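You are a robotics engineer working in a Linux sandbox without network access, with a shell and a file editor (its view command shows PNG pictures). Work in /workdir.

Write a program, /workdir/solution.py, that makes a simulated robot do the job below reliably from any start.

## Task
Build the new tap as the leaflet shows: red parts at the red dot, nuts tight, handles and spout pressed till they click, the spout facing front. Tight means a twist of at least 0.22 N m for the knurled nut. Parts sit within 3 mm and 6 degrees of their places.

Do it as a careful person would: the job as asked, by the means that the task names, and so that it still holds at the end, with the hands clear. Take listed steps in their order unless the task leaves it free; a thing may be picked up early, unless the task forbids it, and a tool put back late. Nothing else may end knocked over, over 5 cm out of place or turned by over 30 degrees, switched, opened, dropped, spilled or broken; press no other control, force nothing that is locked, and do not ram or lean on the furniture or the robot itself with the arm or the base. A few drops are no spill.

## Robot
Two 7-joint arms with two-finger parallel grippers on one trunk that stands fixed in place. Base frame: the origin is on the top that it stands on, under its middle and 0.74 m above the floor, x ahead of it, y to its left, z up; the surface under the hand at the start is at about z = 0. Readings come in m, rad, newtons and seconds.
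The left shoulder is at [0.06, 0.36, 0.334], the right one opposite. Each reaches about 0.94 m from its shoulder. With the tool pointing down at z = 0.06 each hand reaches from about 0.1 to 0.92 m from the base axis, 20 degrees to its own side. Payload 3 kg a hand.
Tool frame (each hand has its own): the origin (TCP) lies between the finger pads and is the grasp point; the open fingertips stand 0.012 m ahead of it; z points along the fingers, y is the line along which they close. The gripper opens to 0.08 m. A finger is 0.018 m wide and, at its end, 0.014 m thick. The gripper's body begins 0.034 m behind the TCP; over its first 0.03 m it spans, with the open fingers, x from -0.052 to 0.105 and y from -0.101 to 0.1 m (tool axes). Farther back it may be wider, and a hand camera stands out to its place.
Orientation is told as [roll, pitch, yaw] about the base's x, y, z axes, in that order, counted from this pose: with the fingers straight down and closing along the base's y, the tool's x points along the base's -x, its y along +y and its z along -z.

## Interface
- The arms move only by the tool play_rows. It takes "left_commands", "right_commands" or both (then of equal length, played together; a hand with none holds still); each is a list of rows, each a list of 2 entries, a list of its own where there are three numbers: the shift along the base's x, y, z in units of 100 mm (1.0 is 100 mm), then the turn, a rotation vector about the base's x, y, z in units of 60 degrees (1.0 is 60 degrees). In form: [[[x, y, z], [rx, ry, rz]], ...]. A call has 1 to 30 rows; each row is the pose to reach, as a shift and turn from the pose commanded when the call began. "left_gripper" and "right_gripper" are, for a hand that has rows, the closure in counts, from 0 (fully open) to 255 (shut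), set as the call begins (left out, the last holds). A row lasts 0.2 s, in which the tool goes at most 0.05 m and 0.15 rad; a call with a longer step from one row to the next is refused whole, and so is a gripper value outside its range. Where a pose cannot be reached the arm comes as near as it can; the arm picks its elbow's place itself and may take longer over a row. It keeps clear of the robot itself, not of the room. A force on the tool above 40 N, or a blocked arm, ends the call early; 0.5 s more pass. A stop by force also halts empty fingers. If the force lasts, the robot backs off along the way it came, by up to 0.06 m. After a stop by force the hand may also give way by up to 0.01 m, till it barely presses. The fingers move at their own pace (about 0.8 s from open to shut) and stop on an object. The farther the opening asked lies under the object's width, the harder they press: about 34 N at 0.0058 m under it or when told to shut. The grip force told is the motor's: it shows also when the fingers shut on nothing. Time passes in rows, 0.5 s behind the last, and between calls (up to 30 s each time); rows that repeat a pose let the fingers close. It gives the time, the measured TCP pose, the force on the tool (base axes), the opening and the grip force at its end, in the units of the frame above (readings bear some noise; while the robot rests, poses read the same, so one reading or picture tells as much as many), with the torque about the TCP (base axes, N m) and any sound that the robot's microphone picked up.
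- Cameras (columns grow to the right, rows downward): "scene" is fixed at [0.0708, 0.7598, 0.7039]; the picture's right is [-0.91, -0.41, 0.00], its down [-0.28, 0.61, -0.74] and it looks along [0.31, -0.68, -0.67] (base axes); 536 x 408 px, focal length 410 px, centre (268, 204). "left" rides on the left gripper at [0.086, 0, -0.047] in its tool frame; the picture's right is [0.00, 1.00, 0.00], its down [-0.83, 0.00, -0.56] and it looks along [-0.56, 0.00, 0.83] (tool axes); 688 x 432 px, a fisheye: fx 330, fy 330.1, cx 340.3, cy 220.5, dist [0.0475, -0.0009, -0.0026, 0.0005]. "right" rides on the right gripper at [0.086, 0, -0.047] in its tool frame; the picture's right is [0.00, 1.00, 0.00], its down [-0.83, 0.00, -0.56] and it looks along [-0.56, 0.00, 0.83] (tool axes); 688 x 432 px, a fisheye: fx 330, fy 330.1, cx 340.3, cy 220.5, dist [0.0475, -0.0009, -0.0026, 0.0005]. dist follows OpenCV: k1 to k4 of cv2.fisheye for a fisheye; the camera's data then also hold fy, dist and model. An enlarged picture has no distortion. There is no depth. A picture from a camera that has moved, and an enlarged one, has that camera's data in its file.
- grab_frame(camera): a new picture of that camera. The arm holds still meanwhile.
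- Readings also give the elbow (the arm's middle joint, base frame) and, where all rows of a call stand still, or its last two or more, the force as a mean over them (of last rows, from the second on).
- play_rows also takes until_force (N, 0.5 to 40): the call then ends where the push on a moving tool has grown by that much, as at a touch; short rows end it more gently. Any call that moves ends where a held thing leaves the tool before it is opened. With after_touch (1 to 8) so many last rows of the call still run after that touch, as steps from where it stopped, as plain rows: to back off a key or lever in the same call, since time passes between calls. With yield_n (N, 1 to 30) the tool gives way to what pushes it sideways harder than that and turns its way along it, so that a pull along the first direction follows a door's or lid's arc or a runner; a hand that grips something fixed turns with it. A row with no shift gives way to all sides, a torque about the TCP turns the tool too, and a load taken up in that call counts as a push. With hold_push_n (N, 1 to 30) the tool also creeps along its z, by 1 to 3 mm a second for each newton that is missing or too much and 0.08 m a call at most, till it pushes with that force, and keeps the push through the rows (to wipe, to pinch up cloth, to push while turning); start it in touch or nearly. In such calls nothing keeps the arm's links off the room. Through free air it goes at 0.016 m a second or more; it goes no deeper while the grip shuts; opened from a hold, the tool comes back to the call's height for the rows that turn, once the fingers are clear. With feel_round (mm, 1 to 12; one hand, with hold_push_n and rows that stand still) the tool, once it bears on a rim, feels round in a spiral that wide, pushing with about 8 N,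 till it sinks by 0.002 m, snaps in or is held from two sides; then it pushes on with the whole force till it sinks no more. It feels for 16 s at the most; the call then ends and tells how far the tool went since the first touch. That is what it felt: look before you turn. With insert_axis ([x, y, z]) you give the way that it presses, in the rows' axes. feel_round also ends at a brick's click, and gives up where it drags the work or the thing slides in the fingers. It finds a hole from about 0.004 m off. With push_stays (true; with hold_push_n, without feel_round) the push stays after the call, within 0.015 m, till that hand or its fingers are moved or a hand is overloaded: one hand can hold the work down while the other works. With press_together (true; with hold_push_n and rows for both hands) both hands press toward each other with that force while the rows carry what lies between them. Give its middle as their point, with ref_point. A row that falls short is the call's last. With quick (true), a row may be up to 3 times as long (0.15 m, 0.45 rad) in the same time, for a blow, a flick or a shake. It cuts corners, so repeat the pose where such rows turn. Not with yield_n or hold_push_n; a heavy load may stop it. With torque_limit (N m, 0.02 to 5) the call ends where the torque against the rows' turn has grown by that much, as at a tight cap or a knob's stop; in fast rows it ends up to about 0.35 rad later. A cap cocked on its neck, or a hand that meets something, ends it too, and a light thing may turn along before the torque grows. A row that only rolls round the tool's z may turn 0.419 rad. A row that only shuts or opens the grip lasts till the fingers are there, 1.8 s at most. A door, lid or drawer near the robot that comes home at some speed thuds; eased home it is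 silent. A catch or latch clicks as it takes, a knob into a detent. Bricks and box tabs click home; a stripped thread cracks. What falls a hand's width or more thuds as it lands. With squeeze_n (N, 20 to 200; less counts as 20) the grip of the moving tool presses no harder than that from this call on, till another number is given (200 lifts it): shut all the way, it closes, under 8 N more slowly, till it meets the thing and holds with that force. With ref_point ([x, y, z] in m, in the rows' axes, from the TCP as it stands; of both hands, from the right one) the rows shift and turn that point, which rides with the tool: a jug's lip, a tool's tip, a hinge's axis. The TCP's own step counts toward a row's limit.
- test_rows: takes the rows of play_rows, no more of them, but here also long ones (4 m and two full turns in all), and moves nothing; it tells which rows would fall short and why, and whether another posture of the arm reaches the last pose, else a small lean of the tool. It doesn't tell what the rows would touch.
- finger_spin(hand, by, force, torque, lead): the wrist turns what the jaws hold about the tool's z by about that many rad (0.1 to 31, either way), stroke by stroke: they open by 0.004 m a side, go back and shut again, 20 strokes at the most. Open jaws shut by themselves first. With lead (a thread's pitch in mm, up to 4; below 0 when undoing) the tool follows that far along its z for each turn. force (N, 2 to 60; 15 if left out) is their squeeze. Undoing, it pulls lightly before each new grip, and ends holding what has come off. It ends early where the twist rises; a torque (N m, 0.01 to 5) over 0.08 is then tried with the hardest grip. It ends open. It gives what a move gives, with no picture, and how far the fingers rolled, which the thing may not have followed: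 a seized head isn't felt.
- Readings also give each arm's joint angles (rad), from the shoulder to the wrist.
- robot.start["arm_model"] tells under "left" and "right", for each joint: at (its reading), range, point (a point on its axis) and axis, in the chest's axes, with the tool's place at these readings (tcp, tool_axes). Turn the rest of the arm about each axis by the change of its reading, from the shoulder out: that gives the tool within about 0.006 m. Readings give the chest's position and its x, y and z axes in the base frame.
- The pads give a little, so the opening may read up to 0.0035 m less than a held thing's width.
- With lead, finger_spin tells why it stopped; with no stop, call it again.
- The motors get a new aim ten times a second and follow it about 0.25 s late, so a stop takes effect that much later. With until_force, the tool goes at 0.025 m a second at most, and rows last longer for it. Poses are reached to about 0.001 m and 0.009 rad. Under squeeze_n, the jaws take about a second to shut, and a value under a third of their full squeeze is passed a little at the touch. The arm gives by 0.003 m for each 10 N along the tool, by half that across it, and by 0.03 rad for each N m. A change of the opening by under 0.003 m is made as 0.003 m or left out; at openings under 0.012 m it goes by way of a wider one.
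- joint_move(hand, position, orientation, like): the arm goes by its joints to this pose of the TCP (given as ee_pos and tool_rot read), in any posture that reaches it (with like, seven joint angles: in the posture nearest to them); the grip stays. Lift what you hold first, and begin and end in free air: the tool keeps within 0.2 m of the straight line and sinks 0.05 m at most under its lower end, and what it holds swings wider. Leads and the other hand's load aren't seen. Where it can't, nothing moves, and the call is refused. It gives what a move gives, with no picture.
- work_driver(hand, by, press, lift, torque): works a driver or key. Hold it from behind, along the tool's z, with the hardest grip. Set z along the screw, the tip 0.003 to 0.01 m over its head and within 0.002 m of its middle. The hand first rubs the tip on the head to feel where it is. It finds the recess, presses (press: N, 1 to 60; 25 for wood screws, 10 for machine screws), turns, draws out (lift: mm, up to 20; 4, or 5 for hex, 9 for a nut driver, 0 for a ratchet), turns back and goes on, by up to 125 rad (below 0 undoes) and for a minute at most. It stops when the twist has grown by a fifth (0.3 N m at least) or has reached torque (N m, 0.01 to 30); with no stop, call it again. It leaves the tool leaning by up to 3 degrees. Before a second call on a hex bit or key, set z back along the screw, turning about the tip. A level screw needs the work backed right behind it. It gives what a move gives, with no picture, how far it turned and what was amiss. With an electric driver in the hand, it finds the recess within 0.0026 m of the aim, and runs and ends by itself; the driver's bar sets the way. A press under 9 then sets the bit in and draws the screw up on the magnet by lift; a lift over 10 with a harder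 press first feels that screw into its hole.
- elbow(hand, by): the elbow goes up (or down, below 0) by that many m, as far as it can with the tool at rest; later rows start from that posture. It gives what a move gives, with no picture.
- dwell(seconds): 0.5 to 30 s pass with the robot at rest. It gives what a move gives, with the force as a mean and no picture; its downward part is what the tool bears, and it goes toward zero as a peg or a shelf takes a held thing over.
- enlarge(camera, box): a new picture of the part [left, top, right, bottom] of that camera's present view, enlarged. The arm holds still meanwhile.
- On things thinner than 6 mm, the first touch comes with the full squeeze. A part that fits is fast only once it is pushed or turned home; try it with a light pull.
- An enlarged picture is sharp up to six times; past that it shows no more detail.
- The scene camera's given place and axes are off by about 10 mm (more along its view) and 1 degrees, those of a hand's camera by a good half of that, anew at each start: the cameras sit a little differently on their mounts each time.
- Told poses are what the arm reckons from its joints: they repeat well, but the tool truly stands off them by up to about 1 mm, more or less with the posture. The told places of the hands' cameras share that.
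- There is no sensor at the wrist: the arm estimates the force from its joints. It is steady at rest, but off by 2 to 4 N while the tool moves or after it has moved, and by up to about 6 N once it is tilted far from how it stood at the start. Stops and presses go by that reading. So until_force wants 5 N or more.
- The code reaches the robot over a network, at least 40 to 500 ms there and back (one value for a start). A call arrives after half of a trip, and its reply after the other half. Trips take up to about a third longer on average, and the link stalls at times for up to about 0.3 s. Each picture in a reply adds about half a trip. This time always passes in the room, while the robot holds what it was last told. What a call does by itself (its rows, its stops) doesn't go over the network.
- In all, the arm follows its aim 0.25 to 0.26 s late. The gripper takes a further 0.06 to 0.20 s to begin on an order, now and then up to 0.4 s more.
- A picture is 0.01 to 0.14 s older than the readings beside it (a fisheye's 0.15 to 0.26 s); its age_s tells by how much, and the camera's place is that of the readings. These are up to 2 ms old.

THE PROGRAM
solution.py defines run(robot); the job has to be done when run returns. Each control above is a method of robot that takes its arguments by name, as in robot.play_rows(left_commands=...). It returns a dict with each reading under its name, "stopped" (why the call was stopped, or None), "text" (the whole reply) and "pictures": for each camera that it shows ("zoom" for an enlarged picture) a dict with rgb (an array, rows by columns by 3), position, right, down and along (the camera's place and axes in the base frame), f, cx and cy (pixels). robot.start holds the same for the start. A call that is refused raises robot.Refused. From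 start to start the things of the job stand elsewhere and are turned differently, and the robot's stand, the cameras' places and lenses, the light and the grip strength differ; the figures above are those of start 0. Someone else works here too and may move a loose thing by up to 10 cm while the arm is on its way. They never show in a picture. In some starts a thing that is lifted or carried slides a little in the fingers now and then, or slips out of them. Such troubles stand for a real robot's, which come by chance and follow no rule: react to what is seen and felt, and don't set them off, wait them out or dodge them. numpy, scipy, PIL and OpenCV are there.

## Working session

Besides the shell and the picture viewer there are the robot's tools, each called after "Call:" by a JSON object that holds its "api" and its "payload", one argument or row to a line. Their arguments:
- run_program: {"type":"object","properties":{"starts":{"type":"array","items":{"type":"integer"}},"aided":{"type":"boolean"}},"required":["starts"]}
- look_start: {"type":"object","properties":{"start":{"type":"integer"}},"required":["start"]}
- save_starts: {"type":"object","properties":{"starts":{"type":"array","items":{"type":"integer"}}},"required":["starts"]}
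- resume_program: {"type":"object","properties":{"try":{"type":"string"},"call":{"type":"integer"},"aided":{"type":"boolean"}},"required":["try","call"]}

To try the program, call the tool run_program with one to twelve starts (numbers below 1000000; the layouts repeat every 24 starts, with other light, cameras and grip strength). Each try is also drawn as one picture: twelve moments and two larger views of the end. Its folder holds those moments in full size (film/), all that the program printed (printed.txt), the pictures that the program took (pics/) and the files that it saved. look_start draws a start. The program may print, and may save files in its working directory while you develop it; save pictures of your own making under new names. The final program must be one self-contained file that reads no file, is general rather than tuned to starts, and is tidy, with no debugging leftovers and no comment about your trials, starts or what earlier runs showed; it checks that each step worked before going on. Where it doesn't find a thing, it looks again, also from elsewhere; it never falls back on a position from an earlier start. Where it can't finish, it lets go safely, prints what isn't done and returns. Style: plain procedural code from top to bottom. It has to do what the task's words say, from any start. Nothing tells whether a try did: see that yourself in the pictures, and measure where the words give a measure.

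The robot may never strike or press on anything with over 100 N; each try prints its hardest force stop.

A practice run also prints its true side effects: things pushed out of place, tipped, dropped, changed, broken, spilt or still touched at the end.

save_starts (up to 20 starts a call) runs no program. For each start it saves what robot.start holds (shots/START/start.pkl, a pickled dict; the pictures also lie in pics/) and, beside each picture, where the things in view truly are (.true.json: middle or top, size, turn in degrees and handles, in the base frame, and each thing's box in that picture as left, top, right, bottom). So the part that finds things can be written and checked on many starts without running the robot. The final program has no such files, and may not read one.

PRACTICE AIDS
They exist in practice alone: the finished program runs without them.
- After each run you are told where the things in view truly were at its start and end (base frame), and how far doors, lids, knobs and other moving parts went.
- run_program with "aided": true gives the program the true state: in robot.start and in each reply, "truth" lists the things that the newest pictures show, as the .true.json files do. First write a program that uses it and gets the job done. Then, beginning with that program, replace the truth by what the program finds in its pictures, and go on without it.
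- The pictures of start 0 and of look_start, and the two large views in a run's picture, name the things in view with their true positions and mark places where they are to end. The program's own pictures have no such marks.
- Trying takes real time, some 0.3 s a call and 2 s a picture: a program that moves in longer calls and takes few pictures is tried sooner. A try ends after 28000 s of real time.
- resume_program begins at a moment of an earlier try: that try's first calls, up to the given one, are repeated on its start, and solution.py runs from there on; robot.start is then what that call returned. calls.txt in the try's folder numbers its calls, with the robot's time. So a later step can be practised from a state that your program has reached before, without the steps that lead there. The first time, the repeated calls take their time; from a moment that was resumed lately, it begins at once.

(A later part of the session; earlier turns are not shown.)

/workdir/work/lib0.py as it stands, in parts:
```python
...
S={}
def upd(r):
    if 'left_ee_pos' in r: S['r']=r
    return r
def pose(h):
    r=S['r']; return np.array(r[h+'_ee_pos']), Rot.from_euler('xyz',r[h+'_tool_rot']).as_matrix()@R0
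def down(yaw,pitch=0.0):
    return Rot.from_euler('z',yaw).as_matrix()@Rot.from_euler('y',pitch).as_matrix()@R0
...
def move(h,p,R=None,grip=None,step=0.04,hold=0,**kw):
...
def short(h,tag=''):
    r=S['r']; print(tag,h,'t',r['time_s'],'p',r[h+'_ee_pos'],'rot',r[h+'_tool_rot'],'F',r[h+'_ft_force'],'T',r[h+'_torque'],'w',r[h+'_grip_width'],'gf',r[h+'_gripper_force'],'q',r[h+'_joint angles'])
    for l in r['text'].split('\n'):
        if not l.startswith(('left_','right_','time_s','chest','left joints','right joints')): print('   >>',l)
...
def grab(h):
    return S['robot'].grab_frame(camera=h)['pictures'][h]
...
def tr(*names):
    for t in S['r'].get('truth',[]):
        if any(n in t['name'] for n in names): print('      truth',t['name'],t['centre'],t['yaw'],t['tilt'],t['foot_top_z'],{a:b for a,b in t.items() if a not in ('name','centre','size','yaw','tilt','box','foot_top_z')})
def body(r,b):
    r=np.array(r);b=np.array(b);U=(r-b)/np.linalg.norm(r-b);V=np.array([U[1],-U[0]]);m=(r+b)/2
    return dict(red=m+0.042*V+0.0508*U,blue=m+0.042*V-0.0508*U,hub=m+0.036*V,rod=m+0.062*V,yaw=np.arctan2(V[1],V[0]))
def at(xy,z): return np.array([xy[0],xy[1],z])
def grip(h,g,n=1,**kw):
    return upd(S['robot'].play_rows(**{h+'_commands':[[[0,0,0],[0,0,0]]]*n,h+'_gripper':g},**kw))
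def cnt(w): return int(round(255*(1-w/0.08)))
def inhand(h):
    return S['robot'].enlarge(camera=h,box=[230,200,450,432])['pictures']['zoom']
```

Call:
{"api": "resume_program", "payload": {
  "try": "008_start3",
  "call": 27,
  "aided": true
}}

```text
start 3: the program ran to its end; ended at 158 s after 57 calls; force stops 0; side effects: newtap nut hot is still touched; picture: runs/009_start3/film.png
truly, at the start (base frame, m): red valve middle [0.437, 0.126, 0.03], turned -113.0 degrees; chrome shroud middle [0.274, 0.328, 0.018], turned 62.0 degrees; blue valve middle [0.159, 0.149, 0.03], turned 154.0 degrees; chrome shroud middle [0.162, -0.01, 0.018], turned -4.0 degrees; lift rod middle [0.417, -0.192, 0.046], turned -114.0 degrees; knurled nut middle [0.358, 0.165, 0.008], turned -121.0 degrees; red tap handle middle [0.248, -0.345, 0.016], turned -55.0 degrees; knurled nut middle [0.37, 0.34, 0.008], turned -79.0 degrees; blue tap handle middle [0.181, -0.151, 0.016], turned 148.0 degrees; curved spout middle [0.363, -0.31, 0.083], turned -24.0 degrees; leaflet middle [0.617, -0.006, 0.133], turned -87.0 degrees; parts block middle [0.396, -0.236, 0.014], turned -114.0 degrees
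truly, at the end (base frame, m): red valve middle [0.288, 0.037, 0.094], turned -114.0 degrees; chrome shroud middle [0.274, 0.328, 0.018], turned 62.0 degrees; blue valve middle [0.159, 0.149, 0.03], turned 154.0 degrees; chrome shroud middle [0.162, -0.01, 0.018], turned -4.0 degrees; lift rod middle [0.417, -0.192, 0.046], turned -114.0 degrees; knurled nut middle [0.287, 0.037, 0.086], turned -124.0 degrees; red tap handle middle [0.248, -0.345, 0.016], turned -55.0 degrees; knurled nut middle [0.37, 0.34, 0.008], turned -79.0 degrees; blue tap handle middle [0.181, -0.151, 0.016], turned 148.0 degrees; curved spout middle [0.363, -0.31, 0.083], turned -24.0 degrees; parts block middle [0.396, -0.236, 0.014], turned -114.0 degrees; leaflet middle [0.617, -0.006, 0.133], turned -87.0 degrees
])] []
gripped 135.2 [0.2873, 0.0369, 0.099] [0.0, -0.003, -0.674] F [0.7, 3.4, 0.8] Tz 0.16 0.0344 32.3 [(35.0, [0.079, 0.094], [0.287, 0.037, 0.086])] []
turned 137.9 [0.2874, 0.0369, 0.0986] [0.0, -0.002, -2.379] F [-0.6, 2.3, 0.6] Tz 0.19 0.0344 32.3 [(-63.0, [0.078, 0.093], [0.287, 0.037, 0.086])] []
gripped 144.3 [0.2874, 0.0369, 0.0988] [0.004, 0.002, -0.675] F [-0.5, 2.3, 0.5] Tz 0.09 0.035 31.2 [(-63.0, [0.078, 0.093], [0.287, 0.037, 0.086])] []
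turned 147.3 [0.2874, 0.0369, 0.0986] [0.0, 0.002, -1.66] F [0.1, 1.3, 1.5] Tz 0.13 0.0347 30.5 [(-115.0, [0.078, 0.093], [0.287, 0.037, 0.086])] ['stopped in row 7 (left hand): the torque grew by the amount asked; the commanded pose is now the measured one']
more 148.2 [0.2874, 0.0369, 0.0986] [0.0, 0.002, -1.684] F [-0.7, 0.9, 2.2] Tz 0.16 0.0347 30.4 [(-115.0, [0.078, 0.093], [0.287, 0.037, 0.086])] []
more 149.1 [0.2874, 0.0369, 0.0986] [0.0, 0.002, -1.714] F [-1.0, 1.4, 2.0] Tz 0.17 0.0345 29.5 [(-115.0, [0.078, 0.093], [0.287, 0.037, 0.086])] []
more 150.1 [0.2874, 0.0369, 0.0986] [0.0, 0.002, -1.74] F [-1.5, 1.7, 1.8] Tz 0.21 0.0344 29.6 [(-116.0, [0.078, 0.093], [0.287, 0.037, 0.086])] []
more 151.0 [0.2874, 0.037, 0.0986] [0.0, 0.002, -1.766] F [-0.4, 0.8, 2.1] Tz 0.23 0.0344 29.4 [(-117.0, [0.078, 0.093], [0.287, 0.037, 0.086])] []
more 151.9 [0.2874, 0.0371, 0.0986] [0.0, 0.002, -1.799] F [0.0, 2.3, 2.1] Tz 0.37 0.0344 29.7 [(-119.0, [0.078, 0.093], [0.287, 0.037, 0.086])] []
more 152.9 [0.2874, 0.0372, 0.0986] [0.0, 0.002, -1.829] F [-0.5, 1.8, 1.1] Tz 0.31 0.0344 29.6 [(-120.0, [0.078, 0.093], [0.287, 0.037, 0.086])] []
more 153.8 [0.2875, 0.0372, 0.0986] [0.0, 0.002, -1.857] F [0.0, 1.1, 0.4] Tz 0.45 0.0344 30.0 [(-121.0, [0.078, 0.093], [0.287, 0.037, 0.086])] []
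more 154.7 [0.2876, 0.0375, 0.0987] [0.0, 0.002, -1.882] F [0.5, 1.5, 1.3] Tz 0.59 0.0344 30.0 [(-122.0, [0.078, 0.093], [0.287, 0.037, 0.086])] []
more 155.6 [0.2877, 0.0376, 0.0987] [0.0, 0.002, -1.913] F [1.1, 1.6, 0.9] Tz 0.49 0.0344 29.2 [(-123.0, [0.078, 0.093], [0.287, 0.037, 0.086])] []
more 156.5 [0.2876, 0.0373, 0.0987] [0.0, 0.002, -1.937] F [-0.3, 2.1, 0.6] Tz 0.62 0.0345 30.2 [(-123.0, [0.078, 0.093], [0.287, 0.037, 0.086])] []
more 157.4 [0.2876, 0.0375, 0.0987] [0.0, 0.002, -1.969] F [0.4, 1.0, 1.3] Tz 0.66 0.0347 29.7 [(-124.0, [0.078, 0.093], [0.287, 0.037, 0.086])] []
more 158.3 [0.2877, 0.0377, 0.0987] [0.0, 0.002, -2.002] F [-0.7, 1.9, 1.2] Tz 0.59 0.0348 30.1 [(-124.0, [0.078, 0.093], [0.287, 0.037, 0.086])] []
```

```bash
cd /workdir; head -24 runs/009_start3/printed.txt | cut -c1-200
```

```text
first 43.2 [0.2869, 0.0367, 0.1017] [-0.002, 0.0, -2.417] F [0.0, 3.8, 1.4] Tz 0.39 0.0352 32.0 [(-170.0, [0.082, 0.097], [0.287, 0.037, 0.09])] []
gripped 49.5 [0.2872, 0.037, 0.1017] [-0.002, -0.002, -0.677] F [-0.5, 0.9, 0.6] Tz 0.15 0.0346 31.6 [(-170.0, [0.082, 0.097], [0.287, 0.037, 0.09])] []
turned 52.3 [0.2873, 0.037, 0.1014] [-0.001, -0.002, -2.384] F [0.5, 2.4, 0.8] Tz 0.08 0.0346 31.6 [(92.0, [0.082, 0.097], [0.287, 0.037, 0.089])] []
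gripped 58.5 [0.2876, 0.0367, 0.1014] [0.0, -0.003, -0.675] F [0.3, 1.3, 0.1] Tz 0.09 0.0347 31.6 [(92.0, [0.082, 0.097], [0.287, 0.037, 0.089])] []
turned 61.6 [0.2871, 0.0368, 0.101] [0.0, -0.002, -2.374] F [0.1, 2.0, 1.4] Tz 0.27 0.0346 31.4 [(-5.0, [0.081, 0.096], [0.287, 0.037, 0.089])] []
gripped 67.9 [0.2876, 0.0367, 0.1011] [0.003, 0.009, -0.672] F [-0.4, 2.8, 0.9] Tz 0.08 0.0351 32.7 [(-5.0, [0.081, 0.096], [0.287, 0.037, 0.089])] []
turned 71.1 [0.2873, 0.0365, 0.1009] [0.004, 0.003, -2.377] F [-4.8, -0.2, 1.7] Tz 0.08 0.0351 31.9 [(-102.0, [0.081, 0.096], [0.287, 0.037, 0.089])] []
gripped 77.8 [0.2875, 0.0368, 0.101] [-0.003, 0.0, -0.674] F [0.8, -1.6, 0.5] Tz 0.18 0.0352 31.7 [(-102.0, [0.081, 0.096], [0.287, 0.037, 0.089])] []
turned 80.5 [0.2871, 0.0367, 0.1006] [-0.003, -0.002, -2.375] F [-2.5, 0.2, 5.2] Tz 0.04 0.0352 31.7 [(160.0, [0.081, 0.096], [0.287, 0.037, 0.088])] []
gripped 87.3 [0.2874, 0.037, 0.0996] [0.002, 0.002, -0.672] F [-4.0, -0.2, 1.5] Tz 0.21 0.0346 32.1 [(160.0, [0.081, 0.096], [0.287, 0.037, 0.088])] []
turned 90.0 [0.2877, 0.037, 0.0992] [0.004, 0.002, -2.37] F [1.4, 1.3, 1.6] Tz 0.16 0.0346 32.1 [(62.0, [0.08, 0.095], [0.287, 0.037, 0.088])] []
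gripped 96.3 [0.2877, 0.0368, 0.0999] [-0.002, -0.004, -0.674] F [1.1, -1.9, 0.5] Tz 0.18 0.0346 32.1 [(63.0, [0.08, 0.095], [0.287, 0.037, 0.088])] []
turned 99.1 [0.2877, 0.037, 0.0996] [-0.002, 0.002, -2.375] F [1.1, 1.2, 0.7] Tz 0.1 0.0344 31.1 [(-33.0, [0.08, 0.095], [0.287, 0.037, 0.087])] []
gripped 105.9 [0.2874, 0.037, 0.0998] [0.0, -0.002, -0.673] F [-0.2, 0.8, 1.5] Tz 0.07 0.035 31.7 [(-33.0, [0.08, 0.095], [0.287, 0.037, 0.087])] []
turned 109.5 [0.2878, 0.037, 0.0994] [0.002, -0.002, -2.375] F [0.3, 0.9, 1.1] Tz 0.26 0.035 32.0 [(-130.0, [0.079, 0.094], [0.287, 0.037, 0.087])] []
gripped 115.8 [0.2872, 0.0372, 0.0996] [-0.002, 0.002, -0.677] F [-1.2, 2.7, 1.4] Tz 0.19 0.0352 31.8 [(-130.0, [0.079, 0.094], [0.287, 0.037, 0.087])] []
turned 118.6 [0.2879, 0.0373, 0.0992] [-0.002, 0.001, -2.377] F [3.5, 0.9, 1.4] Tz 0.09 0.0352 31.6 [(132.0, [0.079, 0.094], [0.287, 0.037, 0.087])] []
gripped 124.9 [0.2877, 0.0367, 0.0994] [-0.002, 0.0, -0.676] F [-1.7, 0.5, 1.8] Tz 0.05 0.0348 32.0 [(132.0, [0.079, 0.094], [0.287, 0.037, 0.087])] []
turned 128.4 [0.2871, 0.0367, 0.0987] [0.0, 0.0, -2.375] F [0.2, 0.2, 1.6] Tz 0.14 0.0348 31.6 [(35.0, [0.079, 0.094], [0.287, 0.037, 0.086])] []
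gripped 135.2 [0.2873, 0.0369, 0.099] [0.0, -0.003, -0.674] F [0.7, 3.4, 0.8] Tz 0.16 0.0344 32.3 [(35.0, [0.079, 0.094], [0.287, 0.037, 0.086])] []
turned 137.9 [0.2874, 0.0369, 0.0986] [0.0, -0.002, -2.379] F [-0.6, 2.3, 0.6] Tz 0.19 0.0344 32.3 [(-63.0, [0.078, 0.093], [0.287, 0.037, 0.086])] []
gripped 144.3 [0.2874, 0.0369, 0.0988] [0.004, 0.002, -0.675] F [-0.5, 2.3, 0.5] Tz 0.09 0.035 31.2 [(-63.0, [0.078, 0.093], [0.287, 0.037, 0.086])] []
turned 147.3 [0.2874, 0.0369, 0.0986] [0.0, 0.002, -1.66] F [0.1, 1.3, 1.5] Tz 0.13 0.0347 30.5 [(-115.0, [0.078, 0.093], [0.287, 0.037, 0.086])] ['stopped in row 7 (left hand): the torque grew by the
more 148.2 [0.2874, 0.0369, 0.0986] [0.0, 0.002, -1.684] F [-0.7, 0.9, 2.2] Tz 0.16 0.0347 30.4 [(-115.0, [0.078, 0.093], [0.287, 0.037, 0.086])] []
```

```bash
cd /workdir; tail -2 runs/009_start3/calls.txt; cat work/lib0.py > solution.py; cat >> solution.py <<'E'
def nut():
    t=[t for t in S['r']['truth'] if 'nut' in t['name'] and t['centre'][2]>0.05]
    return [(a['yaw'],a['foot_top_z'][0]) for a in t]
def st(tag):
    r=S['r']; print(tag,r['time_s'],r['left_tool_rot'][2],'Tz',r['left_torque'],r['left_grip_width'],nut(),[l for l in r['text'].split('\n') if not l.startswith(('left','right','time_s','chest'))])
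def turn(h,a,dz,n,**kw):
    rows=[[[0,0,dz*10*i/n],[0,0,a*3/np.pi*i/n]] for i in range(1,n+1)]
    return upd(S['robot'].play_rows(**{h+'_commands':rows},**kw))
def run(robot):
    S['robot']=robot; upd(robot.start)
    B=body([0.2453,0.0351],[0.2499,-0.0666]); h='left'
    y0=B['yaw']-np.pi/2; z=0.0986
    for k in range(4): upd(robot.dwell(seconds=1)); st('dwell')
    print(S['r']['text'])
    grip(h,cnt(0.043)); st('open')
    for k in range(3): upd(robot.dwell(seconds=1)); st('dwell')
    move(h,at(B['red'],z),down(y0+0.85)); st('back')
    for k in range(4): turn(h,-0.03,0,1); st('free')
    grip(h,255); st('gripped')
    for k in range(30):
        turn(h,-0.03,0,1); st('more')
E
```

```text
83 157.4 s play_rows
84 158.3 s play_rows
```

Call:
{"api": "resume_program", "payload": {
  "try": "009_start3",
  "call": 84,
  "aided": true
}}

```text
start 3: the program ran to its end; ended at 208 s after 44 calls; force stops 0; side effects: newtap nut hot is still touched; picture: runs/010_start3/film.png
truly, at the start (base frame, m): red valve middle [0.437, 0.126, 0.03], turned -113.0 degrees; chrome shroud middle [0.274, 0.328, 0.018], turned 62.0 degrees; blue valve middle [0.159, 0.149, 0.03], turned 154.0 degrees; chrome shroud middle [0.162, -0.01, 0.018], turned -4.0 degrees; lift rod middle [0.417, -0.192, 0.046], turned -114.0 degrees; knurled nut middle [0.358, 0.165, 0.008], turned -121.0 degrees; red tap handle middle [0.248, -0.345, 0.016], turned -55.0 degrees; knurled nut middle [0.37, 0.34, 0.008], turned -79.0 degrees; blue tap handle middle [0.181, -0.151, 0.016], turned 148.0 degrees; curved spout middle [0.363, -0.31, 0.083], turned -24.0 degrees; leaflet middle [0.617, -0.006, 0.133], turned -87.0 degrees; parts block middle [0.396,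 -0.236, 0.014], turned -114.0 degrees
truly, at the end (base frame, m): red valve middle [0.288, 0.037, 0.094], turned -114.0 degrees; chrome shroud middle [0.274, 0.328, 0.018], turned 62.0 degrees; blue valve middle [0.159, 0.149, 0.03], turned 154.0 degrees; chrome shroud middle [0.162, -0.01, 0.018], turned -4.0 degrees; lift rod middle [0.417, -0.192, 0.046], turned -114.0 degrees; knurled nut middle [0.287, 0.037, 0.086], turned -127.0 degrees; red tap handle middle [0.248, -0.345, 0.016], turned -55.0 degrees; blue tap handle middle [0.181, -0.151, 0.016], turned 148.0 degrees; curved spout middle [0.363, -0.31, 0.083], turned -24.0 degrees; parts block middle [0.396, -0.236, 0.014], turned -114.0 degrees; leaflet middle [0.617, -0.006, 0.133], turned -87.0 degrees
(-124.0, 0.078)] []
back 175.0 -0.679 Tz [-0.09, 0.23, 0.17] 0.0428 [(-124.0, 0.078)] []
free 175.9 -0.705 Tz [-0.04, 0.01, 0.23] 0.0428 [(-124.0, 0.078)] []
free 176.8 -0.734 Tz [-0.07, 0.15, 0.21] 0.0428 [(-124.0, 0.078)] []
free 177.7 -0.768 Tz [-0.11, -0.07, 0.28] 0.0428 [(-124.0, 0.078)] []
free 178.6 -0.794 Tz [-0.2, -0.02, 0.14] 0.0428 [(-124.0, 0.078)] []
gripped 180.3 -0.799 Tz [0.0, -0.13, 0.03] 0.0346 [(-124.0, 0.078)] []
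more 181.2 -0.825 Tz [0.02, 0.02, 0.17] 0.0344 [(-124.0, 0.078)] []
more 182.1 -0.848 Tz [-0.04, 0.02, 0.38] 0.0344 [(-124.0, 0.078)] []
more 183.1 -0.875 Tz [-0.08, 0.0, 0.66] 0.0344 [(-124.0, 0.078)] []
more 184.0 -0.897 Tz [-0.2, 0.21, 0.56] 0.0344 [(-124.0, 0.078)] []
more 184.9 -0.93 Tz [-0.12, 0.03, 0.65] 0.0346 [(-125.0, 0.078)] []
more 185.8 -0.958 Tz [-0.08, -0.08, 0.59] 0.0348 [(-125.0, 0.078)] []
more 186.7 -0.993 Tz [-0.08, 0.05, 0.55] 0.0349 [(-125.0, 0.078)] []
more 187.6 -1.021 Tz [-0.04, 0.04, 0.48] 0.035 [(-125.0, 0.078)] []
more 188.5 -1.054 Tz [-0.01, -0.05, 0.45] 0.0351 [(-125.0, 0.078)] []
more 189.5 -1.082 Tz [-0.21, 0.06, 0.47] 0.0352 [(-125.0, 0.078)] []
more 190.6 -1.114 Tz [-0.24, 0.25, 0.37] 0.0352 [(-125.0, 0.078)] []
more 191.5 -1.145 Tz [-0.19, 0.24, 0.4] 0.0353 [(-125.0, 0.078)] []
more 192.4 -1.176 Tz [-0.23, -0.04, 0.35] 0.0353 [(-125.0, 0.078)] []
more 193.3 -1.209 Tz [0.0, -0.1, 0.25] 0.0352 [(-125.0, 0.078)] []
more 194.3 -1.241 Tz [-0.14, 0.27, 0.28] 0.0351 [(-125.0, 0.078)] []
more 195.2 -1.271 Tz [-0.16, -0.06, 0.26] 0.035 [(-125.0, 0.078)] []
more 196.1 -1.304 Tz [-0.17, 0.14, 0.19] 0.0348 [(-125.0, 0.078)] []
more 197.0 -1.333 Tz [-0.1, 0.08, 0.14] 0.0347 [(-125.0, 0.078)] []
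more 197.9 -1.368 Tz [-0.03, -0.02, 0.18] 0.0344 [(-125.0, 0.078)] []
more 198.9 -1.389 Tz [-0.18, 0.08, 0.32] 0.0344 [(-125.0, 0.078)] []
more 199.8 -1.414 Tz [-0.16, 0.2, 0.57] 0.0344 [(-126.0, 0.078)] []
more 200.7 -1.436 Tz [-0.26, 0.38, 0.64] 0.0344 [(-126.0, 0.078)] []
more 201.7 -1.469 Tz [-0.34, -0.08, 0.68] 0.0346 [(-126.0, 0.078)] []
more 202.6 -1.501 Tz [-0.21, -0.11, 0.7] 0.0348 [(-126.0, 0.078)] []
more 203.5 -1.534 Tz [-0.07, -0.18, 0.61] 0.0349 [(-126.0, 0.078)] []
more 204.4 -1.566 Tz [0.01, 0.22, 0.55] 0.035 [(-126.0, 0.078)] []
more 205.4 -1.59 Tz [-0.17, 0.04, 0.58] 0.0351 [(-126.0, 0.078)] []
more 206.3 -1.626 Tz [-0.21, 0.13, 0.58] 0.0352 [(-126.0, 0.078)] []
more 207.2 -1.653 Tz [-0.01, -0.01, 0.54] 0.0352 [(-127.0, 0.078)] []
more 208.1 -1.689 Tz [0.04, 0.18, 0.44] 0.0353 [(-127.0, 0.078)] []
```

```bash
cd /workdir; grep -v -E '^(left|right|chest|more|free)' runs/010_start3/printed.txt | cut -c1-200; grep 'left_' runs/010_start3/printed.txt
```

```text
dwell 160.1 -2.009 Tz [-0.29, -0.31, 0.41] 0.0348 [(-124.0, 0.078)] []
dwell 161.8 -2.011 Tz [-0.29, -0.29, 0.35] 0.0348 [(-124.0, 0.078)] []
dwell 163.5 -2.011 Tz [-0.1, 0.06, 0.27] 0.0348 [(-124.0, 0.078)] []
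dwell 165.2 -2.011 Tz [-0.21, -0.23, 0.4] 0.0348 [(-124.0, 0.078)] []
time_s: 165.2
open 166.9 -2.014 Tz [-0.15, 0.06, 0.07] 0.0428 [(-124.0, 0.078)] []
dwell 168.6 -2.014 Tz [-0.15, 0.05, 0.07] 0.0428 [(-124.0, 0.078)] []
dwell 170.3 -2.014 Tz [-0.15, 0.05, 0.07] 0.0428 [(-124.0, 0.078)] []
dwell 172.0 -2.014 Tz [-0.15, 0.06, 0.08] 0.0428 [(-124.0, 0.078)] []
back 175.0 -0.679 Tz [-0.09, 0.23, 0.17] 0.0428 [(-124.0, 0.078)] []
gripped 180.3 -0.799 Tz [0.0, -0.13, 0.03] 0.0346 [(-124.0, 0.078)] []
left_ee_pos: [0.2875, 0.0376, 0.0987]
left_tool_rot: [0.0, 0.002, -2.011]
left_ft_force: [-0.4, 1.8, 1.1]
left_mean force: [-0.49, 2.73, 1.47]
left_torque: [-0.21, -0.23, 0.4]
left_grip_width: 0.0348
left_gripper_force: 30.9
left_joint angles: [0.349, 0.089, 0.572, 2.74, -0.154, 0.332, -0.944]
left_elbow: [0.1361, 0.2849, 0.643]
```

```bash
cd /workdir; python3 - <<'E'
import json,numpy as np
for s in range(24):
    T={}
    for c in ['scene','left','right']:
        for t in json.load(open(f'/workdir/shots/{s}/pics/000_{c}.true.json'))['things']: T[t['name']]=t
    if 'parts block' not in T: continue
    b=T['parts block']; a=np.radians(b['yaw']); M=np.array([[np.cos(a),np.sin(a)],[-np.sin(a),np.cos(a)]])
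    print(s,[np.round(1000*M@(np.array(T[n]['centre'])-b['centre'])[:2]).tolist() for n in ('lift rod','curved spout')],end='; ')
E
cat work/lib0.py > solution.py; cat >> solution.py <<'E'
def run(robot):
    S['robot']=robot; upd(robot.start)
    B=body([0.2453,0.0351],[0.2499,-0.0666]); h='left'; y0=B['yaw']-np.pi/2
    grip(h,cnt(0.06)); move(h,at(B['red'],0.18),down(y0))
    v=[0.162,-0.01]
    move(h,at(v,0.18),down(y0),grip=cnt(0.07)); grab(h); move(h,at(v,0.033),down(y0),hold=1); short(h,'pre')
    grip(h,255); short(h,'grip'); tr('shroud')
    move(h,at(v,0.17),down(y0)); move(h,at(B['red'],0.17),down(y0),hold=1); short(h,'over'); inhand(h); tr('shroud')
    move(h,at(B['red'],0.09),down(y0),step=0.003,until_force=6); short(h,'in'); tr('shroud')
    grip(h,cnt(0.06)); move(h,at(B['red'],0.22),down(y0));  tr('shroud')
    move(h,[0.25,-0.15,0.25],down(y0)); grab(h)
    move('right',[0.45,-0.6,0.35],down(0)); short('right')
    v=[0.248,-0.345]
    move(h,at(v,0.2),down(y0),grip=cnt(0.065)); grab(h); move(h,at(v,0.022),down(y0),hold=1); short(h,'pre')
    grip(h,255); short(h,'grip'); tr('red tap')
    move(h,at(v,0.2),down(y0)); move(h,at(B['red'],0.2),down(y0)); move(h,at(B['red'],0.155),down(y0),hold=1); short(h,'over'); inhand(h); tr('red tap')
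    move(h,at(B['red'],0.12),down(y0),step=0.002,until_force=6); short(h,'in'); tr('red tap')
    move(h,pose(h)[0]-[0,0,0.02],down(y0),step=0.001,until_force=30); short(h,'press'); tr('red tap'); inhand(h)
    move(h,pose(h)[0]+[0,0,0.003],down(y0),step=0.001,until_force=8); short(h,'pull'); tr('red tap')
    grip(h,cnt(0.06)); move(h,at(B['red'],0.22),down(y0));  tr('red tap')
    move(h,[0.4,0.35,0.3],down(y0))
    h='right'; a=np.radians(-114); e=np.array([np.cos(a),np.sin(a)]); n=np.array([-e[1],e[0]]); c=np.array([0.396,-0.236])
    v=c-0.047*e+0.001*n; y=a+np.pi/2
    move(h,at(v,0.28),down(y),grip=cnt(0.035)); grab(h); move(h,at(v,0.15),down(y),hold=1); inhand(h); move(h,at(v,0.081),down(y),hold=1); short(h,'pre'); tr('rod','spout')
    grip(h,255); short(h,'grip'); tr('rod')
    move(h,at(v,0.23),down(y)); tr('rod','spout'); y=B['yaw']+np.pi/2
    move(h,at(B['rod'],0.23),down(y)); move(h,at(B['rod'],0.172),down(y),hold=1); short(h,'over'); robot.enlarge(camera=h,box=[260,180,420,400]); tr('rod')
    move(h,at(B['rod'],0.11),down(y),step=0.003,until_force=5); short(h,'in'); tr('rod'); inhand(h)
    grip(h,cnt(0.025)); move(h,at(B['rod'],0.28),down(y));  tr('rod')
E
```

```text
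0 [[-48.0, 2.0], [81.0, -0.0]]; 1 [[-48.0, 2.0], [81.0, -1.0]]; 2 [[-48.0, 3.0], [80.0, 0.0]]; 3 [[-49.0, 1.0], [81.0, -0.0]]; 4 [[-49.0, 1.0], [81.0, -0.0]]; 5 [[-48.0, 1.0], [81.0, 1.0]]; 6 [[-49.0, 1.0], [80.0, 0.0]]; 7 [[-49.0, 1.0], [80.0, 0.0]]; 8 [[-48.0, 1.0], [81.0, -0.0]]; 9 [[-48.0, 2.0], [81.0, -1.0]]; 10 [[-49.0, 2.0], [80.0, -1.0]]; 12 [[-48.0, 2.0], [81.0, -0.0]]; 13 [[-48.0, 1.0], [81.0, -0.0]]; 14 [[-48.0, 2.0], [81.0, 0.0]]; 15 [[-49.0, 2.0], [80.0, -0.0]]; 16 [[-48.0, 1.0], [81.0, 0.0]]; 17 [[-48.0, 2.0], [81.0, 1.0]]; 18 [[-49.0, 1.0], [81.0, -0.0]]; 19 [[-48.0, 1.0], [81.0, -1.0]]; 20 [[-49.0, 1.0], [80.0, 1.0]]; 21 [[-49.0, 1.0], [81.0, 0.0]]; 22 [[-48.0, 1.0], [80.0, 0.0]]; 23 [[-48.0, 1.0], [81.0, -0.0]]; 
```

Call:
{"api": "resume_program", "payload": {
  "try": "009_start3",
  "call": 84,
  "aided": true
}}

```text
start 3: the program ran to its end; ended at 232 s after 44 calls; force stops 0; side effects: newtap rod is still touched; newtap block is still touched; newtap spout does not stay where it was left; picture: runs/011_start3/film.png
truly, at the start (base frame, m): red valve middle [0.437, 0.126, 0.03], turned -113.0 degrees; chrome shroud middle [0.274, 0.328, 0.018], turned 62.0 degrees; blue valve middle [0.159, 0.149, 0.03], turned 154.0 degrees; chrome shroud middle [0.162, -0.01, 0.018], turned -4.0 degrees; lift rod middle [0.417, -0.192, 0.046], turned -114.0 degrees; knurled nut middle [0.358, 0.165, 0.008], turned -121.0 degrees; red tap handle middle [0.248, -0.345, 0.016], turned -55.0 degrees; knurled nut middle [0.37, 0.34, 0.008], turned -79.0 degrees; blue tap handle middle [0.181, -0.151, 0.016], turned 148.0 degrees; curved spout middle [0.363, -0.31, 0.083], turned -24.0 degrees; leaflet middle [0.617, -0.006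, 0.133], turned -87.0 degrees; parts block middle [0.396, -0.236, 0.014], turned -114.0 degrees
truly, at the end (base frame, m): chrome shroud middle [0.274, 0.328, 0.018], turned 62.0 degrees; blue valve middle [0.159, 0.149, 0.03], turned 154.0 degrees; chrome shroud middle [0.288, 0.037, 0.082], turned -6.0 degrees; lift rod middle [0.327, -0.013, 0.286], turned 5.0 degrees; red tap handle middle [0.248, -0.345, 0.016], turned -55.0 degrees; knurled nut middle [0.37, 0.34, 0.008], turned -79.0 degrees; blue tap handle middle [0.181, -0.151, 0.016], turned 148.0 degrees; curved spout middle [0.329, 0.015, 0.149], turned -174.0 degrees; parts block middle [0.328, -0.05, 0.235], turned -111.0 degrees; leaflet middle [0.617, -0.006, 0.133], turned -87.0 degrees
4, -0.19, 0.16] w 0.0 gf 24.3 q [-0.74, 1.374, 1.585, 2.611, -1.456, 1.412, 0.34]
   >> stopped in row 13 (left hand): the force on the tool changed by as much as was asked; the commanded pose now lies on the row's line, as far along as the tool got
      truth red tap handle [0.248, -0.345, 0.016] -55.0 0 [0.0, 0.031] {}
pull left t 205.6 p [0.2873, 0.0362, 0.1398] rot [0.0, -0.005, -1.53] F [-1.7, 1.0, 0.2] T [0.01, -0.1, 0.1] w 0.0 gf 24.0 q [-0.747, 1.375, 1.593, 2.616, -1.454, 1.408, 0.333]
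      truth red tap handle [0.248, -0.345, 0.016] -55.0 0 [0.0, 0.031] {}
      truth red tap handle [0.248, -0.345, 0.016] -55.0 0 [0.0, 0.031] {}
pre right t 218.5 p [0.4163, -0.1935, 0.0823] rot [-0.01, -0.002, -0.415] F [-0.2, 0.5, 3.1] T [-0.2, 0.04, -0.08] w 0.0347 gf 0.0 q [0.009, 0.141, 0.384, 2.731, -0.216, 0.291, 1.014]
      truth lift rod [0.412, -0.202, 0.046] -114.0 3 [0.006, 0.086] {}
      truth curved spout [0.358, -0.322, 0.082] -24.0 5 [-0.001, 0.166] {}
grip right t 220.3 p [0.415, -0.1946, 0.082] rot [-0.021, 0.004, -0.417] F [-0.9, -1.8, 2.2] T [-0.39, 0.17, -0.08] w 0.0131 gf 32.2 q [0.01, 0.141, 0.382, 2.73, -0.218, 0.305, 1.016]
      truth lift rod [0.414, -0.197, 0.046] -111.0 5 [0.005, 0.087] {}
      truth lift rod [0.395, -0.183, 0.204] -118.0 53 [0.174, 0.234] {}
      truth curved spout [0.505, -0.161, 0.125] 86.0 59 [0.036, 0.214] {}
STOP stopped in row 3 (right hand): the held thing left the tool; the commanded pose is now the measured one
over right t 227.1 p [0.3094, -0.0125, 0.1708] rot [-0.003, 0.005, 1.623] F [1.7, 1.2, 0.6] T [-0.03, 0.14, 0.04] w 0.0 gf 25.2 q [0.517, -0.072, 0.44, 2.63, 0.045, 0.579, -0.705]
   >> stopped in row 3 (right hand): the held thing left the tool; the commanded pose is now the measured one
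      truth lift rod [0.318, -0.013, 0.2] -11.0 96 [0.187, 0.213] {}
STOP stopped in row 3 (right hand): the force on the tool changed by as much as was asked; the commanded pose now lies on the row's line, as far along as the tool got
in right t 228.7 p [0.3103, -0.012, 0.1694] rot [-0.003, 0.005, 1.621] F [2.1, 1.0, 2.0] T [-0.05, 0.24, -0.04] w 0.0 gf 25.5 q [0.517, -0.066, 0.438, 2.628, 0.04, 0.576, -0.702]
   >> stopped in row 3 (right hand): the force on the tool changed by as much as was asked; the commanded pose now lies on the row's line, as far along as the tool got
      truth lift rod [0.318, -0.013, 0.2] -12.0 96 [0.187, 0.213] {}
      truth lift rod [0.327, -0.013, 0.286] 5.0 88 [0.276, 0.295] {}
```

```bash
cd /workdir; head -32 runs/011_start3/printed.txt | cut -c1-250
```

```text
pre left t 165.1 p [0.162, -0.0094, 0.0336] rot [-0.003, -0.002, -1.518] F [-0.4, 1.3, 0.1] T [-0.05, 0.07, 0.23] w 0.0698 gf 0.2 q [0.752, 0.339, 0.382, 2.69, -0.728, 0.182, 0.316]
grip left t 166.9 p [0.1621, -0.0093, 0.0335] rot [-0.003, -0.002, -1.518] F [-0.1, 1.3, 0.2] T [-0.04, 0.09, 0.22] w 0.0437 gf 32.2 q [0.752, 0.339, 0.382, 2.69, -0.728, 0.182, 0.316]
      truth chrome shroud [0.274, 0.328, 0.018] 62.0 0 [0.0, 0.036] {}
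      truth chrome shroud [0.162, -0.01, 0.018] -4.0 0 [0.0, 0.036] {}
over left t 170.2 p [0.2881, 0.0368, 0.1707] rot [-0.004, 0.001, -1.529] F [-0.5, 0.4, -0.1] T [-0.09, -0.01, 0.13] w 0.0437 gf 32.0 q [0.311, -0.192, 0.682, 2.726, 0.223, 0.579, -0.735]
      truth chrome shroud [0.274, 0.328, 0.018] 62.0 0 [0.0, 0.036] {}
      truth chrome shroud [0.288, 0.036, 0.155] -5.0 0 [0.137, 0.173] {}
STOP stopped in row 23 (left hand): the force on the tool changed by as much as was asked; the commanded pose now lies on the row's line, as far along as the tool got
in left t 175.8 p [0.2873, 0.037, 0.1071] rot [-0.004, 0.001, -1.529] F [-0.1, 1.3, 0.3] T [-0.08, -0.06, 0.3] w 0.0437 gf 32.1 q [0.248, 0.061, 0.686, 2.74, -0.101, 0.36, -0.499]
   >> stopped in row 23 (left hand): the force on the tool changed by as much as was asked; the commanded pose now lies on the row's line, as far along as the tool got
      truth chrome shroud [0.274, 0.328, 0.018] 62.0 0 [0.0, 0.036] {}
      truth chrome shroud [0.287, 0.036, 0.091] -5.0 2 [0.073, 0.11] {}
      truth chrome shroud [0.274, 0.328, 0.018] 62.0 0 [0.0, 0.036] {}
      truth chrome shroud [0.288, 0.037, 0.082] -6.0 0 [0.064, 0.1] {}
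 right t 183.0 p [0.4511, -0.5995, 0.3501] rot [0.0, -0.002, 0.0] F [1.6, 0.2, 0.2] T [-0.04, 0.15, -0.06] w 0.08 gf 0.1 q [-0.234, -0.295, -0.295, 2.33, -0.094, 1.096, -0.473]
pre left t 189.4 p [0.2489, -0.3452, 0.1188] rot [-0.003, 0.004, -1.529] F [0.1, 2.0, 1.4] T [-0.26, 0.08, 0.14] w 0.0647 gf 0.0 q [0.536, 1.414, 1.372, 1.319, -1.365, 1.422, 0.295]
   >> left hand out of reach, approached as far as the arm can: row 3 (row 3: the arm would meet the robot's body; short by 0.025 m and 0.0 rad)
grip left t 191.7 p [0.2476, -0.3454, 0.1187] rot [-0.003, 0.002, -1.529] F [0.6, 1.2, 1.4] T [-0.03, 0.15, 0.05] w 0.0 gf 24.0 q [0.538, 1.414, 1.372, 1.321, -1.363, 1.421, 0.297]
      truth red tap handle [0.248, -0.345, 0.016] -55.0 0 [0.0, 0.031] {}
over left t 197.1 p [0.2873, 0.0371, 0.1553] rot [-0.004, 0.003, -1.524] F [0.9, 1.4, 0.3] T [-0.08, 0.15, 0.18] w 0.0 gf 24.0 q [-0.75, 1.388, 1.641, 2.611, -1.414, 1.45, 0.333]
      truth red tap handle [0.248, -0.345, 0.016] -55.0 0 [0.0, 0.031] {}
STOP stopped in row 11 (left hand): the force on the tool changed by as much as was asked; the commanded pose now lies on the row's line, as far along as the tool got
in left t 200.4 p [0.2872, 0.0362, 0.1366] rot [-0.004, 0.003, -1.524] F [-0.6, 1.3, 0.0] T [0.04, 0.04, 0.33] w 0.0 gf 23.6 q [-0.74, 1.382, 1.585, 2.609, -1.457, 1.419, 0.34]
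   >> stopped in row 11 (left hand): the force on the tool changed by as much as was asked; the commanded pose now lies on the row's line, as far along as the tool got
      truth red tap handle [0.248, -0.345, 0.016] -55.0 0 [0.0, 0.031] {}
STOP stopped in row 13 (left hand): the force on the tool changed by as much as was asked; the commanded pose now lies on the row's line, as far along as the tool got
press left t 203.7 p [0.2873, 0.0362, 0.1366] rot [-0.002, 0.003, -1.522] F [-2.3, 0.5, 1.4] T [0.14, -0.19, 0.16] w 0.0 gf 24.3 q [-0.74, 1.374, 1.585, 2.611, -1.456, 1.412, 0.34]
   >> stopped in row 13 (left hand): the force on the tool changed by as much as was asked; the commanded pose now lies on the row's line, as far along as the tool got
      truth red tap handle [0.248, -0.345, 0.016] -55.0 0 [0.0, 0.031] {}
pull left t 205.6 p [0.2873, 0.0362, 0.1398] rot [0.0, -0.005, -1.53] F [-1.7, 1.0, 0.2] T [0.01, -0.1, 0.1] w 0.0 gf 24.0 q [-0.747, 1.375, 1.593, 2.616, -1.454, 1.408, 0.333]
      truth red tap handle [0.248, -0.345, 0.016] -55.0 0 [0.0, 0.031] {}
      truth red tap handle [0.248, -0.345, 0.016] -55.0 0 [0.0, 0.031] {}
```

View /workdir/runs/011_start3/film.png

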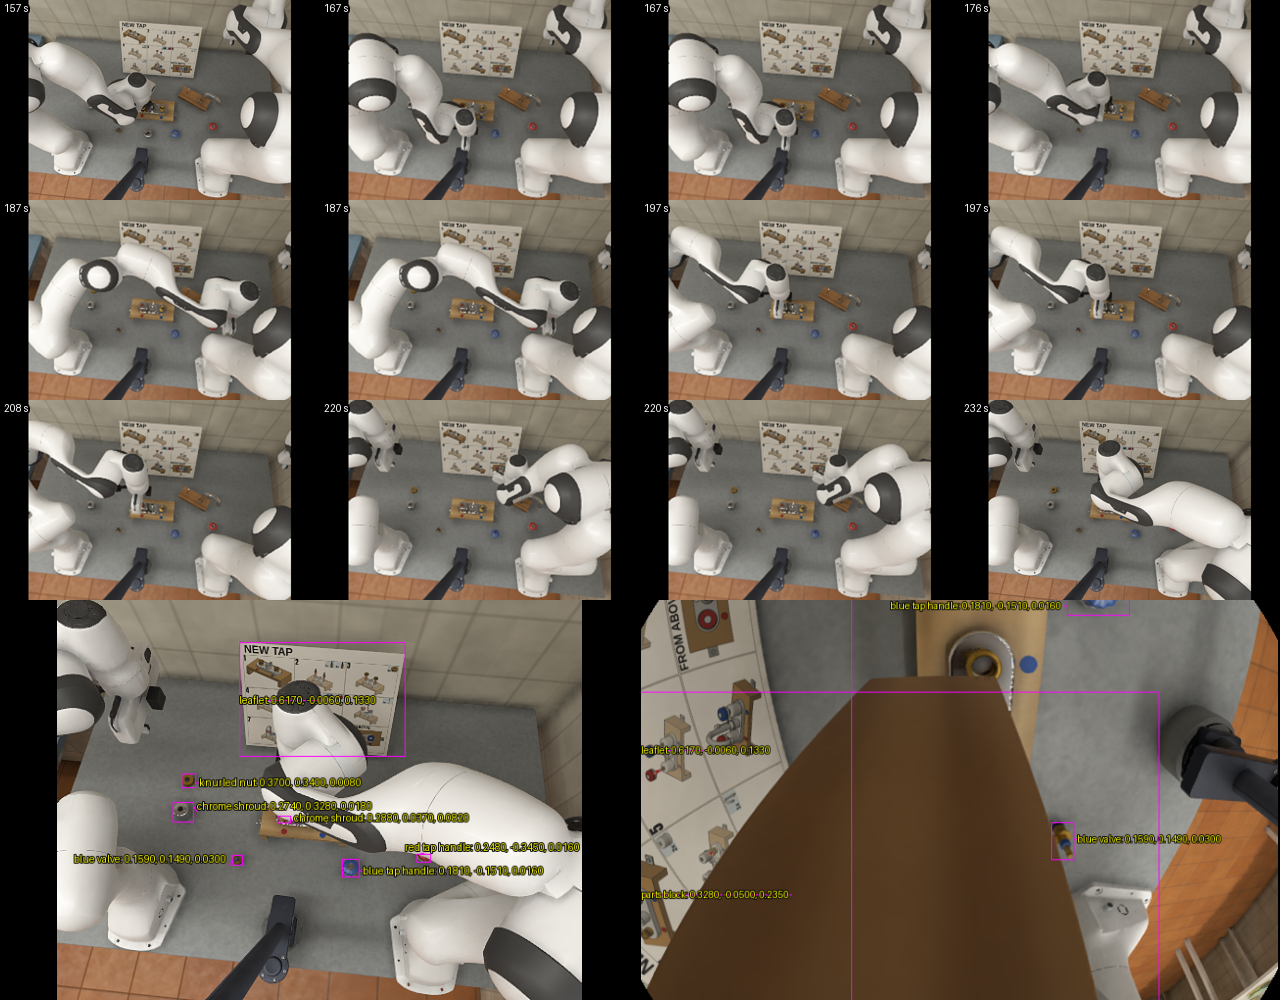

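```bash
cd /workdir; cat work/lib0.py > solution.py; cat >> solution.py <<'E'
def run(robot):
    S['robot']=robot; upd(robot.start)
    data=[]
    def keep(tag,h,pic):
        o='right' if h=='left' else 'left'
        p,R=pose(h); data.append(dict(tag=tag,h=h,p=p,R=R,o=pose(o),pic=pic,q=S['r'][o+'_joint angles']))
    move('right',[0.42,-0.22,0.25],down(0)); short('right')
    move('left',[0.42,0.3,0.33],down(0))
    move('left',[0.42,0.18,0.33],down(-1.57,-0.95)); short('left'); keep('hand',"left",grab('left')); keep('handz','left',robot.enlarge(camera='left',box=[170,50,510,390])['pictures']['zoom'])
    move('right',[0.42,-0.22,0.25],down(1.57),hold=1); keep('handz','left',robot.enlarge(camera='left',box=[170,50,510,390])['pictures']['zoom'])
    move('right',[0.45,-0.4,0.35],down(0))
    move('left',[0.55,0.4,0.2],down(-1.57,-0.8)); short('left'); keep('leaf',"left",grab('left'))
    move('left',[0.45,0.3,0.35],down(-1.57))
    move('left',[0.35,0.15,0.3],down(-2.8,-0.5)); short('left'); keep('pole',"left",grab('left'))
    move('left',[0.3,0.0,0.25],down(-1.57))
    move('left',[0.15,0.12,0.25],down(-1.57,0.0)); short('left'); keep('pole',"left",grab('left'))
    move('left',[0.4,0.2,0.35],down(0))
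    t=time.time()
    r=robot.test_rows(left_commands=[[[-2,2,0],[0,0,0]],[[-2,2,-3],[0,0,0]]]); print(r, time.time()-t)
    r=robot.test_rows(left_commands=[[[0,0,-1],[0,0,0]]]); print(r)
    for like in ([0.4,-0.4,0,2.5,0,1.0,0.4],[1.2,-0.6,-0.8,2.5,-0.5,1.0,0.4],[0.4,-0.4,0,2.5,0,1.0,0.4]):
        try:
            upd(robot.joint_move(hand='left',position=[0.4,0.2,0.35],orientation=[0,0,0],like=like)); short('left')
        except robot.Refused as e: print('refused',e)
    try:
        upd(robot.joint_move(hand='left',position=[0.4,0.2,0.35],orientation=[0,0,-3.0],like=[0.4,-0.4,0,2.5,0,1.0,-2.6])); short('left')
        upd(robot.joint_move(hand='left',position=[0.35,0.36,0.75],orientation=[0,0,0],like=[0,-0.4,0,1.5,0,2.0,0])); short('left')
        upd(robot.joint_move(hand='left',position=[0.1,0.36,0.2],orientation=[0,0,0])); short('left')
    except robot.Refused as e: print('refused',e)
    pickle.dump(data,open('data.pkl','wb'))
E
```

```text
(no output)
```

Call:
{"api": "run_program", "payload": {
  "starts": [3],
  "aided": true
}}

```text
start 3: the program ran to its end; ended at 51 s after 25 calls; force stops 0; side effects: none; picture: runs/012_start3/film.png
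truly, at the start (base frame, m): red valve middle [0.437, 0.126, 0.03], turned -113.0 degrees; chrome shroud middle [0.274, 0.328, 0.018], turned 62.0 degrees; blue valve middle [0.159, 0.149, 0.03], turned 154.0 degrees; chrome shroud middle [0.162, -0.01, 0.018], turned -4.0 degrees; lift rod middle [0.417, -0.192, 0.046], turned -114.0 degrees; knurled nut middle [0.358, 0.165, 0.008], turned -121.0 degrees; red tap handle middle [0.248, -0.345, 0.016], turned -55.0 degrees; knurled nut middle [0.37, 0.34, 0.008], turned -79.0 degrees; blue tap handle middle [0.181, -0.151, 0.016], turned 148.0 degrees; curved spout middle [0.363, -0.31, 0.083], turned -24.0 degrees; leaflet middle [0.617, -0.006, 0.133], turned -87.0 degrees; parts block middle [0.396, -0.236, 0.014], turned -114.0 degrees
truly, at the end (base frame, m): red valve middle [0.437, 0.126, 0.03], turned -113.0 degrees; chrome shroud middle [0.274, 0.328, 0.018], turned 62.0 degrees; blue valve middle [0.159, 0.149, 0.03], turned 154.0 degrees; chrome shroud middle [0.162, -0.01, 0.018], turned -4.0 degrees; lift rod middle [0.417, -0.192, 0.046], turned -114.0 degrees; knurled nut middle [0.358, 0.165, 0.008], turned -121.0 degrees; red tap handle middle [0.248, -0.345, 0.016], turned -55.0 degrees; knurled nut middle [0.37, 0.34, 0.008], turned -79.0 degrees; blue tap handle middle [0.181, -0.151, 0.016], turned 148.0 degrees; curved spout middle [0.363, -0.31, 0.083], turned -24.0 degrees; parts block middle [0.396, -0.236, 0.014], turned -114.0 degrees
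z': [0.0, 0.06]}, {'name': 'chrome shroud', 'centre': [0.274, 0.328, 0.018], 'size': [0.045, 0.045, 0.036], 'yaw': 62.0, 'tilt': 0, 'foot_top_z': [0.0, 0.036]}, {'name': 'blue valve', 'centre': [0.159, 0.149, 0.03], 'size': [0.025, 0.025, 0.06], 'yaw': 154.0, 'tilt': 0, 'foot_top_z': [0.0, 0.06]}, {'name': 'chrome shroud', 'centre': [0.162, -0.01, 0.018], 'size': [0.045, 0.045, 0.036], 'yaw': -4.0, 'tilt': 0, 'foot_top_z': [0.0, 0.036]}, {'name': 'lift rod', 'centre': [0.417, -0.192, 0.046], 'size': [0.014, 0.014, 0.08], 'yaw': -114.0, 'tilt': 3, 'foot_top_z': [0.006, 0.087]}, {'name': 'knurled nut', 'centre': [0.358, 0.165, 0.008], 'size': [0.036, 0.036, 0.015], 'yaw': -121.0, 'tilt': 0, 'foot_top_z': [0.0, 0.015]}, {'name': 'red tap handle', 'centre': [0.248, -0.345, 0.016], 'size': [0.043, 0.043, 0.031], 'yaw': -55.0, 'tilt': 0, 'foot_top_z': [0.0, 0.031]}, {'name': 'knurled nut', 'centre': [0.37, 0.34, 0.008], 'size': [0.036, 0.036, 0.015], 'yaw': -79.0, 'tilt': 0, 'foot_top_z': [0.0, 0.015]}, {'name': 'blue tap handle', 'centre': [0.181, -0.151, 0.016], 'size': [0.043, 0.043, 0.031], 'yaw': 148.0, 'tilt': 0, 'foot_top_z': [0.0, 0.031]}, {'name': 'curved spout', 'centre': [0.363, -0.31, 0.083], 'size': [0.028, 0.11, 0.159], 'yaw': -24.0, 'tilt': 4, 'foot_top_z': [0.0, 0.166]}, {'name': 'parts block', 'centre': [0.396, -0.236, 0.014], 'size': [0.17, 0.07, 0.028], 'yaw': -114.0, 'tilt': 0, 'foot_top_z': [0.0, 0.028]}, {'name': 'leaflet', 'centre': [0.617, -0.006, 0.133], 'size': [0.42, 0.193, 0.265], 'yaw': -87.0, 'tilt': 0, 'foot_top_z': [0.0, 0.265]}], 'pictures': {}}
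 left t 37.3 p [0.3995, 0.2001, 0.3504] rot [-0.003, -0.003, 0.0] F [0.4, 1.9, 0.7] T [-0.08, 0.26, 0.04] w 0.08 gf 0.1 q [0.421, -0.555, 0.017, 2.566, 0.01, 1.126, 0.431]
 left t 39.3 p [0.4002, 0.2001, 0.3504] rot [-0.002, 0.004, 0.002] F [-0.3, 1.6, 1.6] T [-0.18, 0.08, 0.18] w 0.08 gf 0.0 q [1.056, -0.646, -0.548, 2.546, -0.34, 1.189, 0.738]
 left t 41.2 p [0.3996, 0.2, 0.3501] rot [0.0, -0.005, 0.0] F [-1.0, 0.9, 0.6] T [-0.07, -0.17, 0.17] w 0.08 gf 0.0 q [0.424, -0.553, 0.014, 2.566, 0.007, 1.126, 0.433]
 left t 46.2 p [0.3995, 0.1997, 0.35] rot [0.0, 0.0, -2.998] F [-2.0, 1.0, 1.4] T [0.05, -0.15, 0.08] w 0.08 gf 0.0 q [0.457, -0.552, -0.014, 2.564, -0.009, 1.129, -2.55]
 left t 50.5 p [0.3496, 0.3603, 0.75] rot [0.0, 0.0, 0.0] F [-0.2, 0.5, 1.0] T [0.08, -0.04, 0.03] w 0.08 gf 0.0 q [-0.014, -0.412, 0.007, 1.323, 0.003, 2.231, -0.005]
refused it found no way there; nothing moved
```

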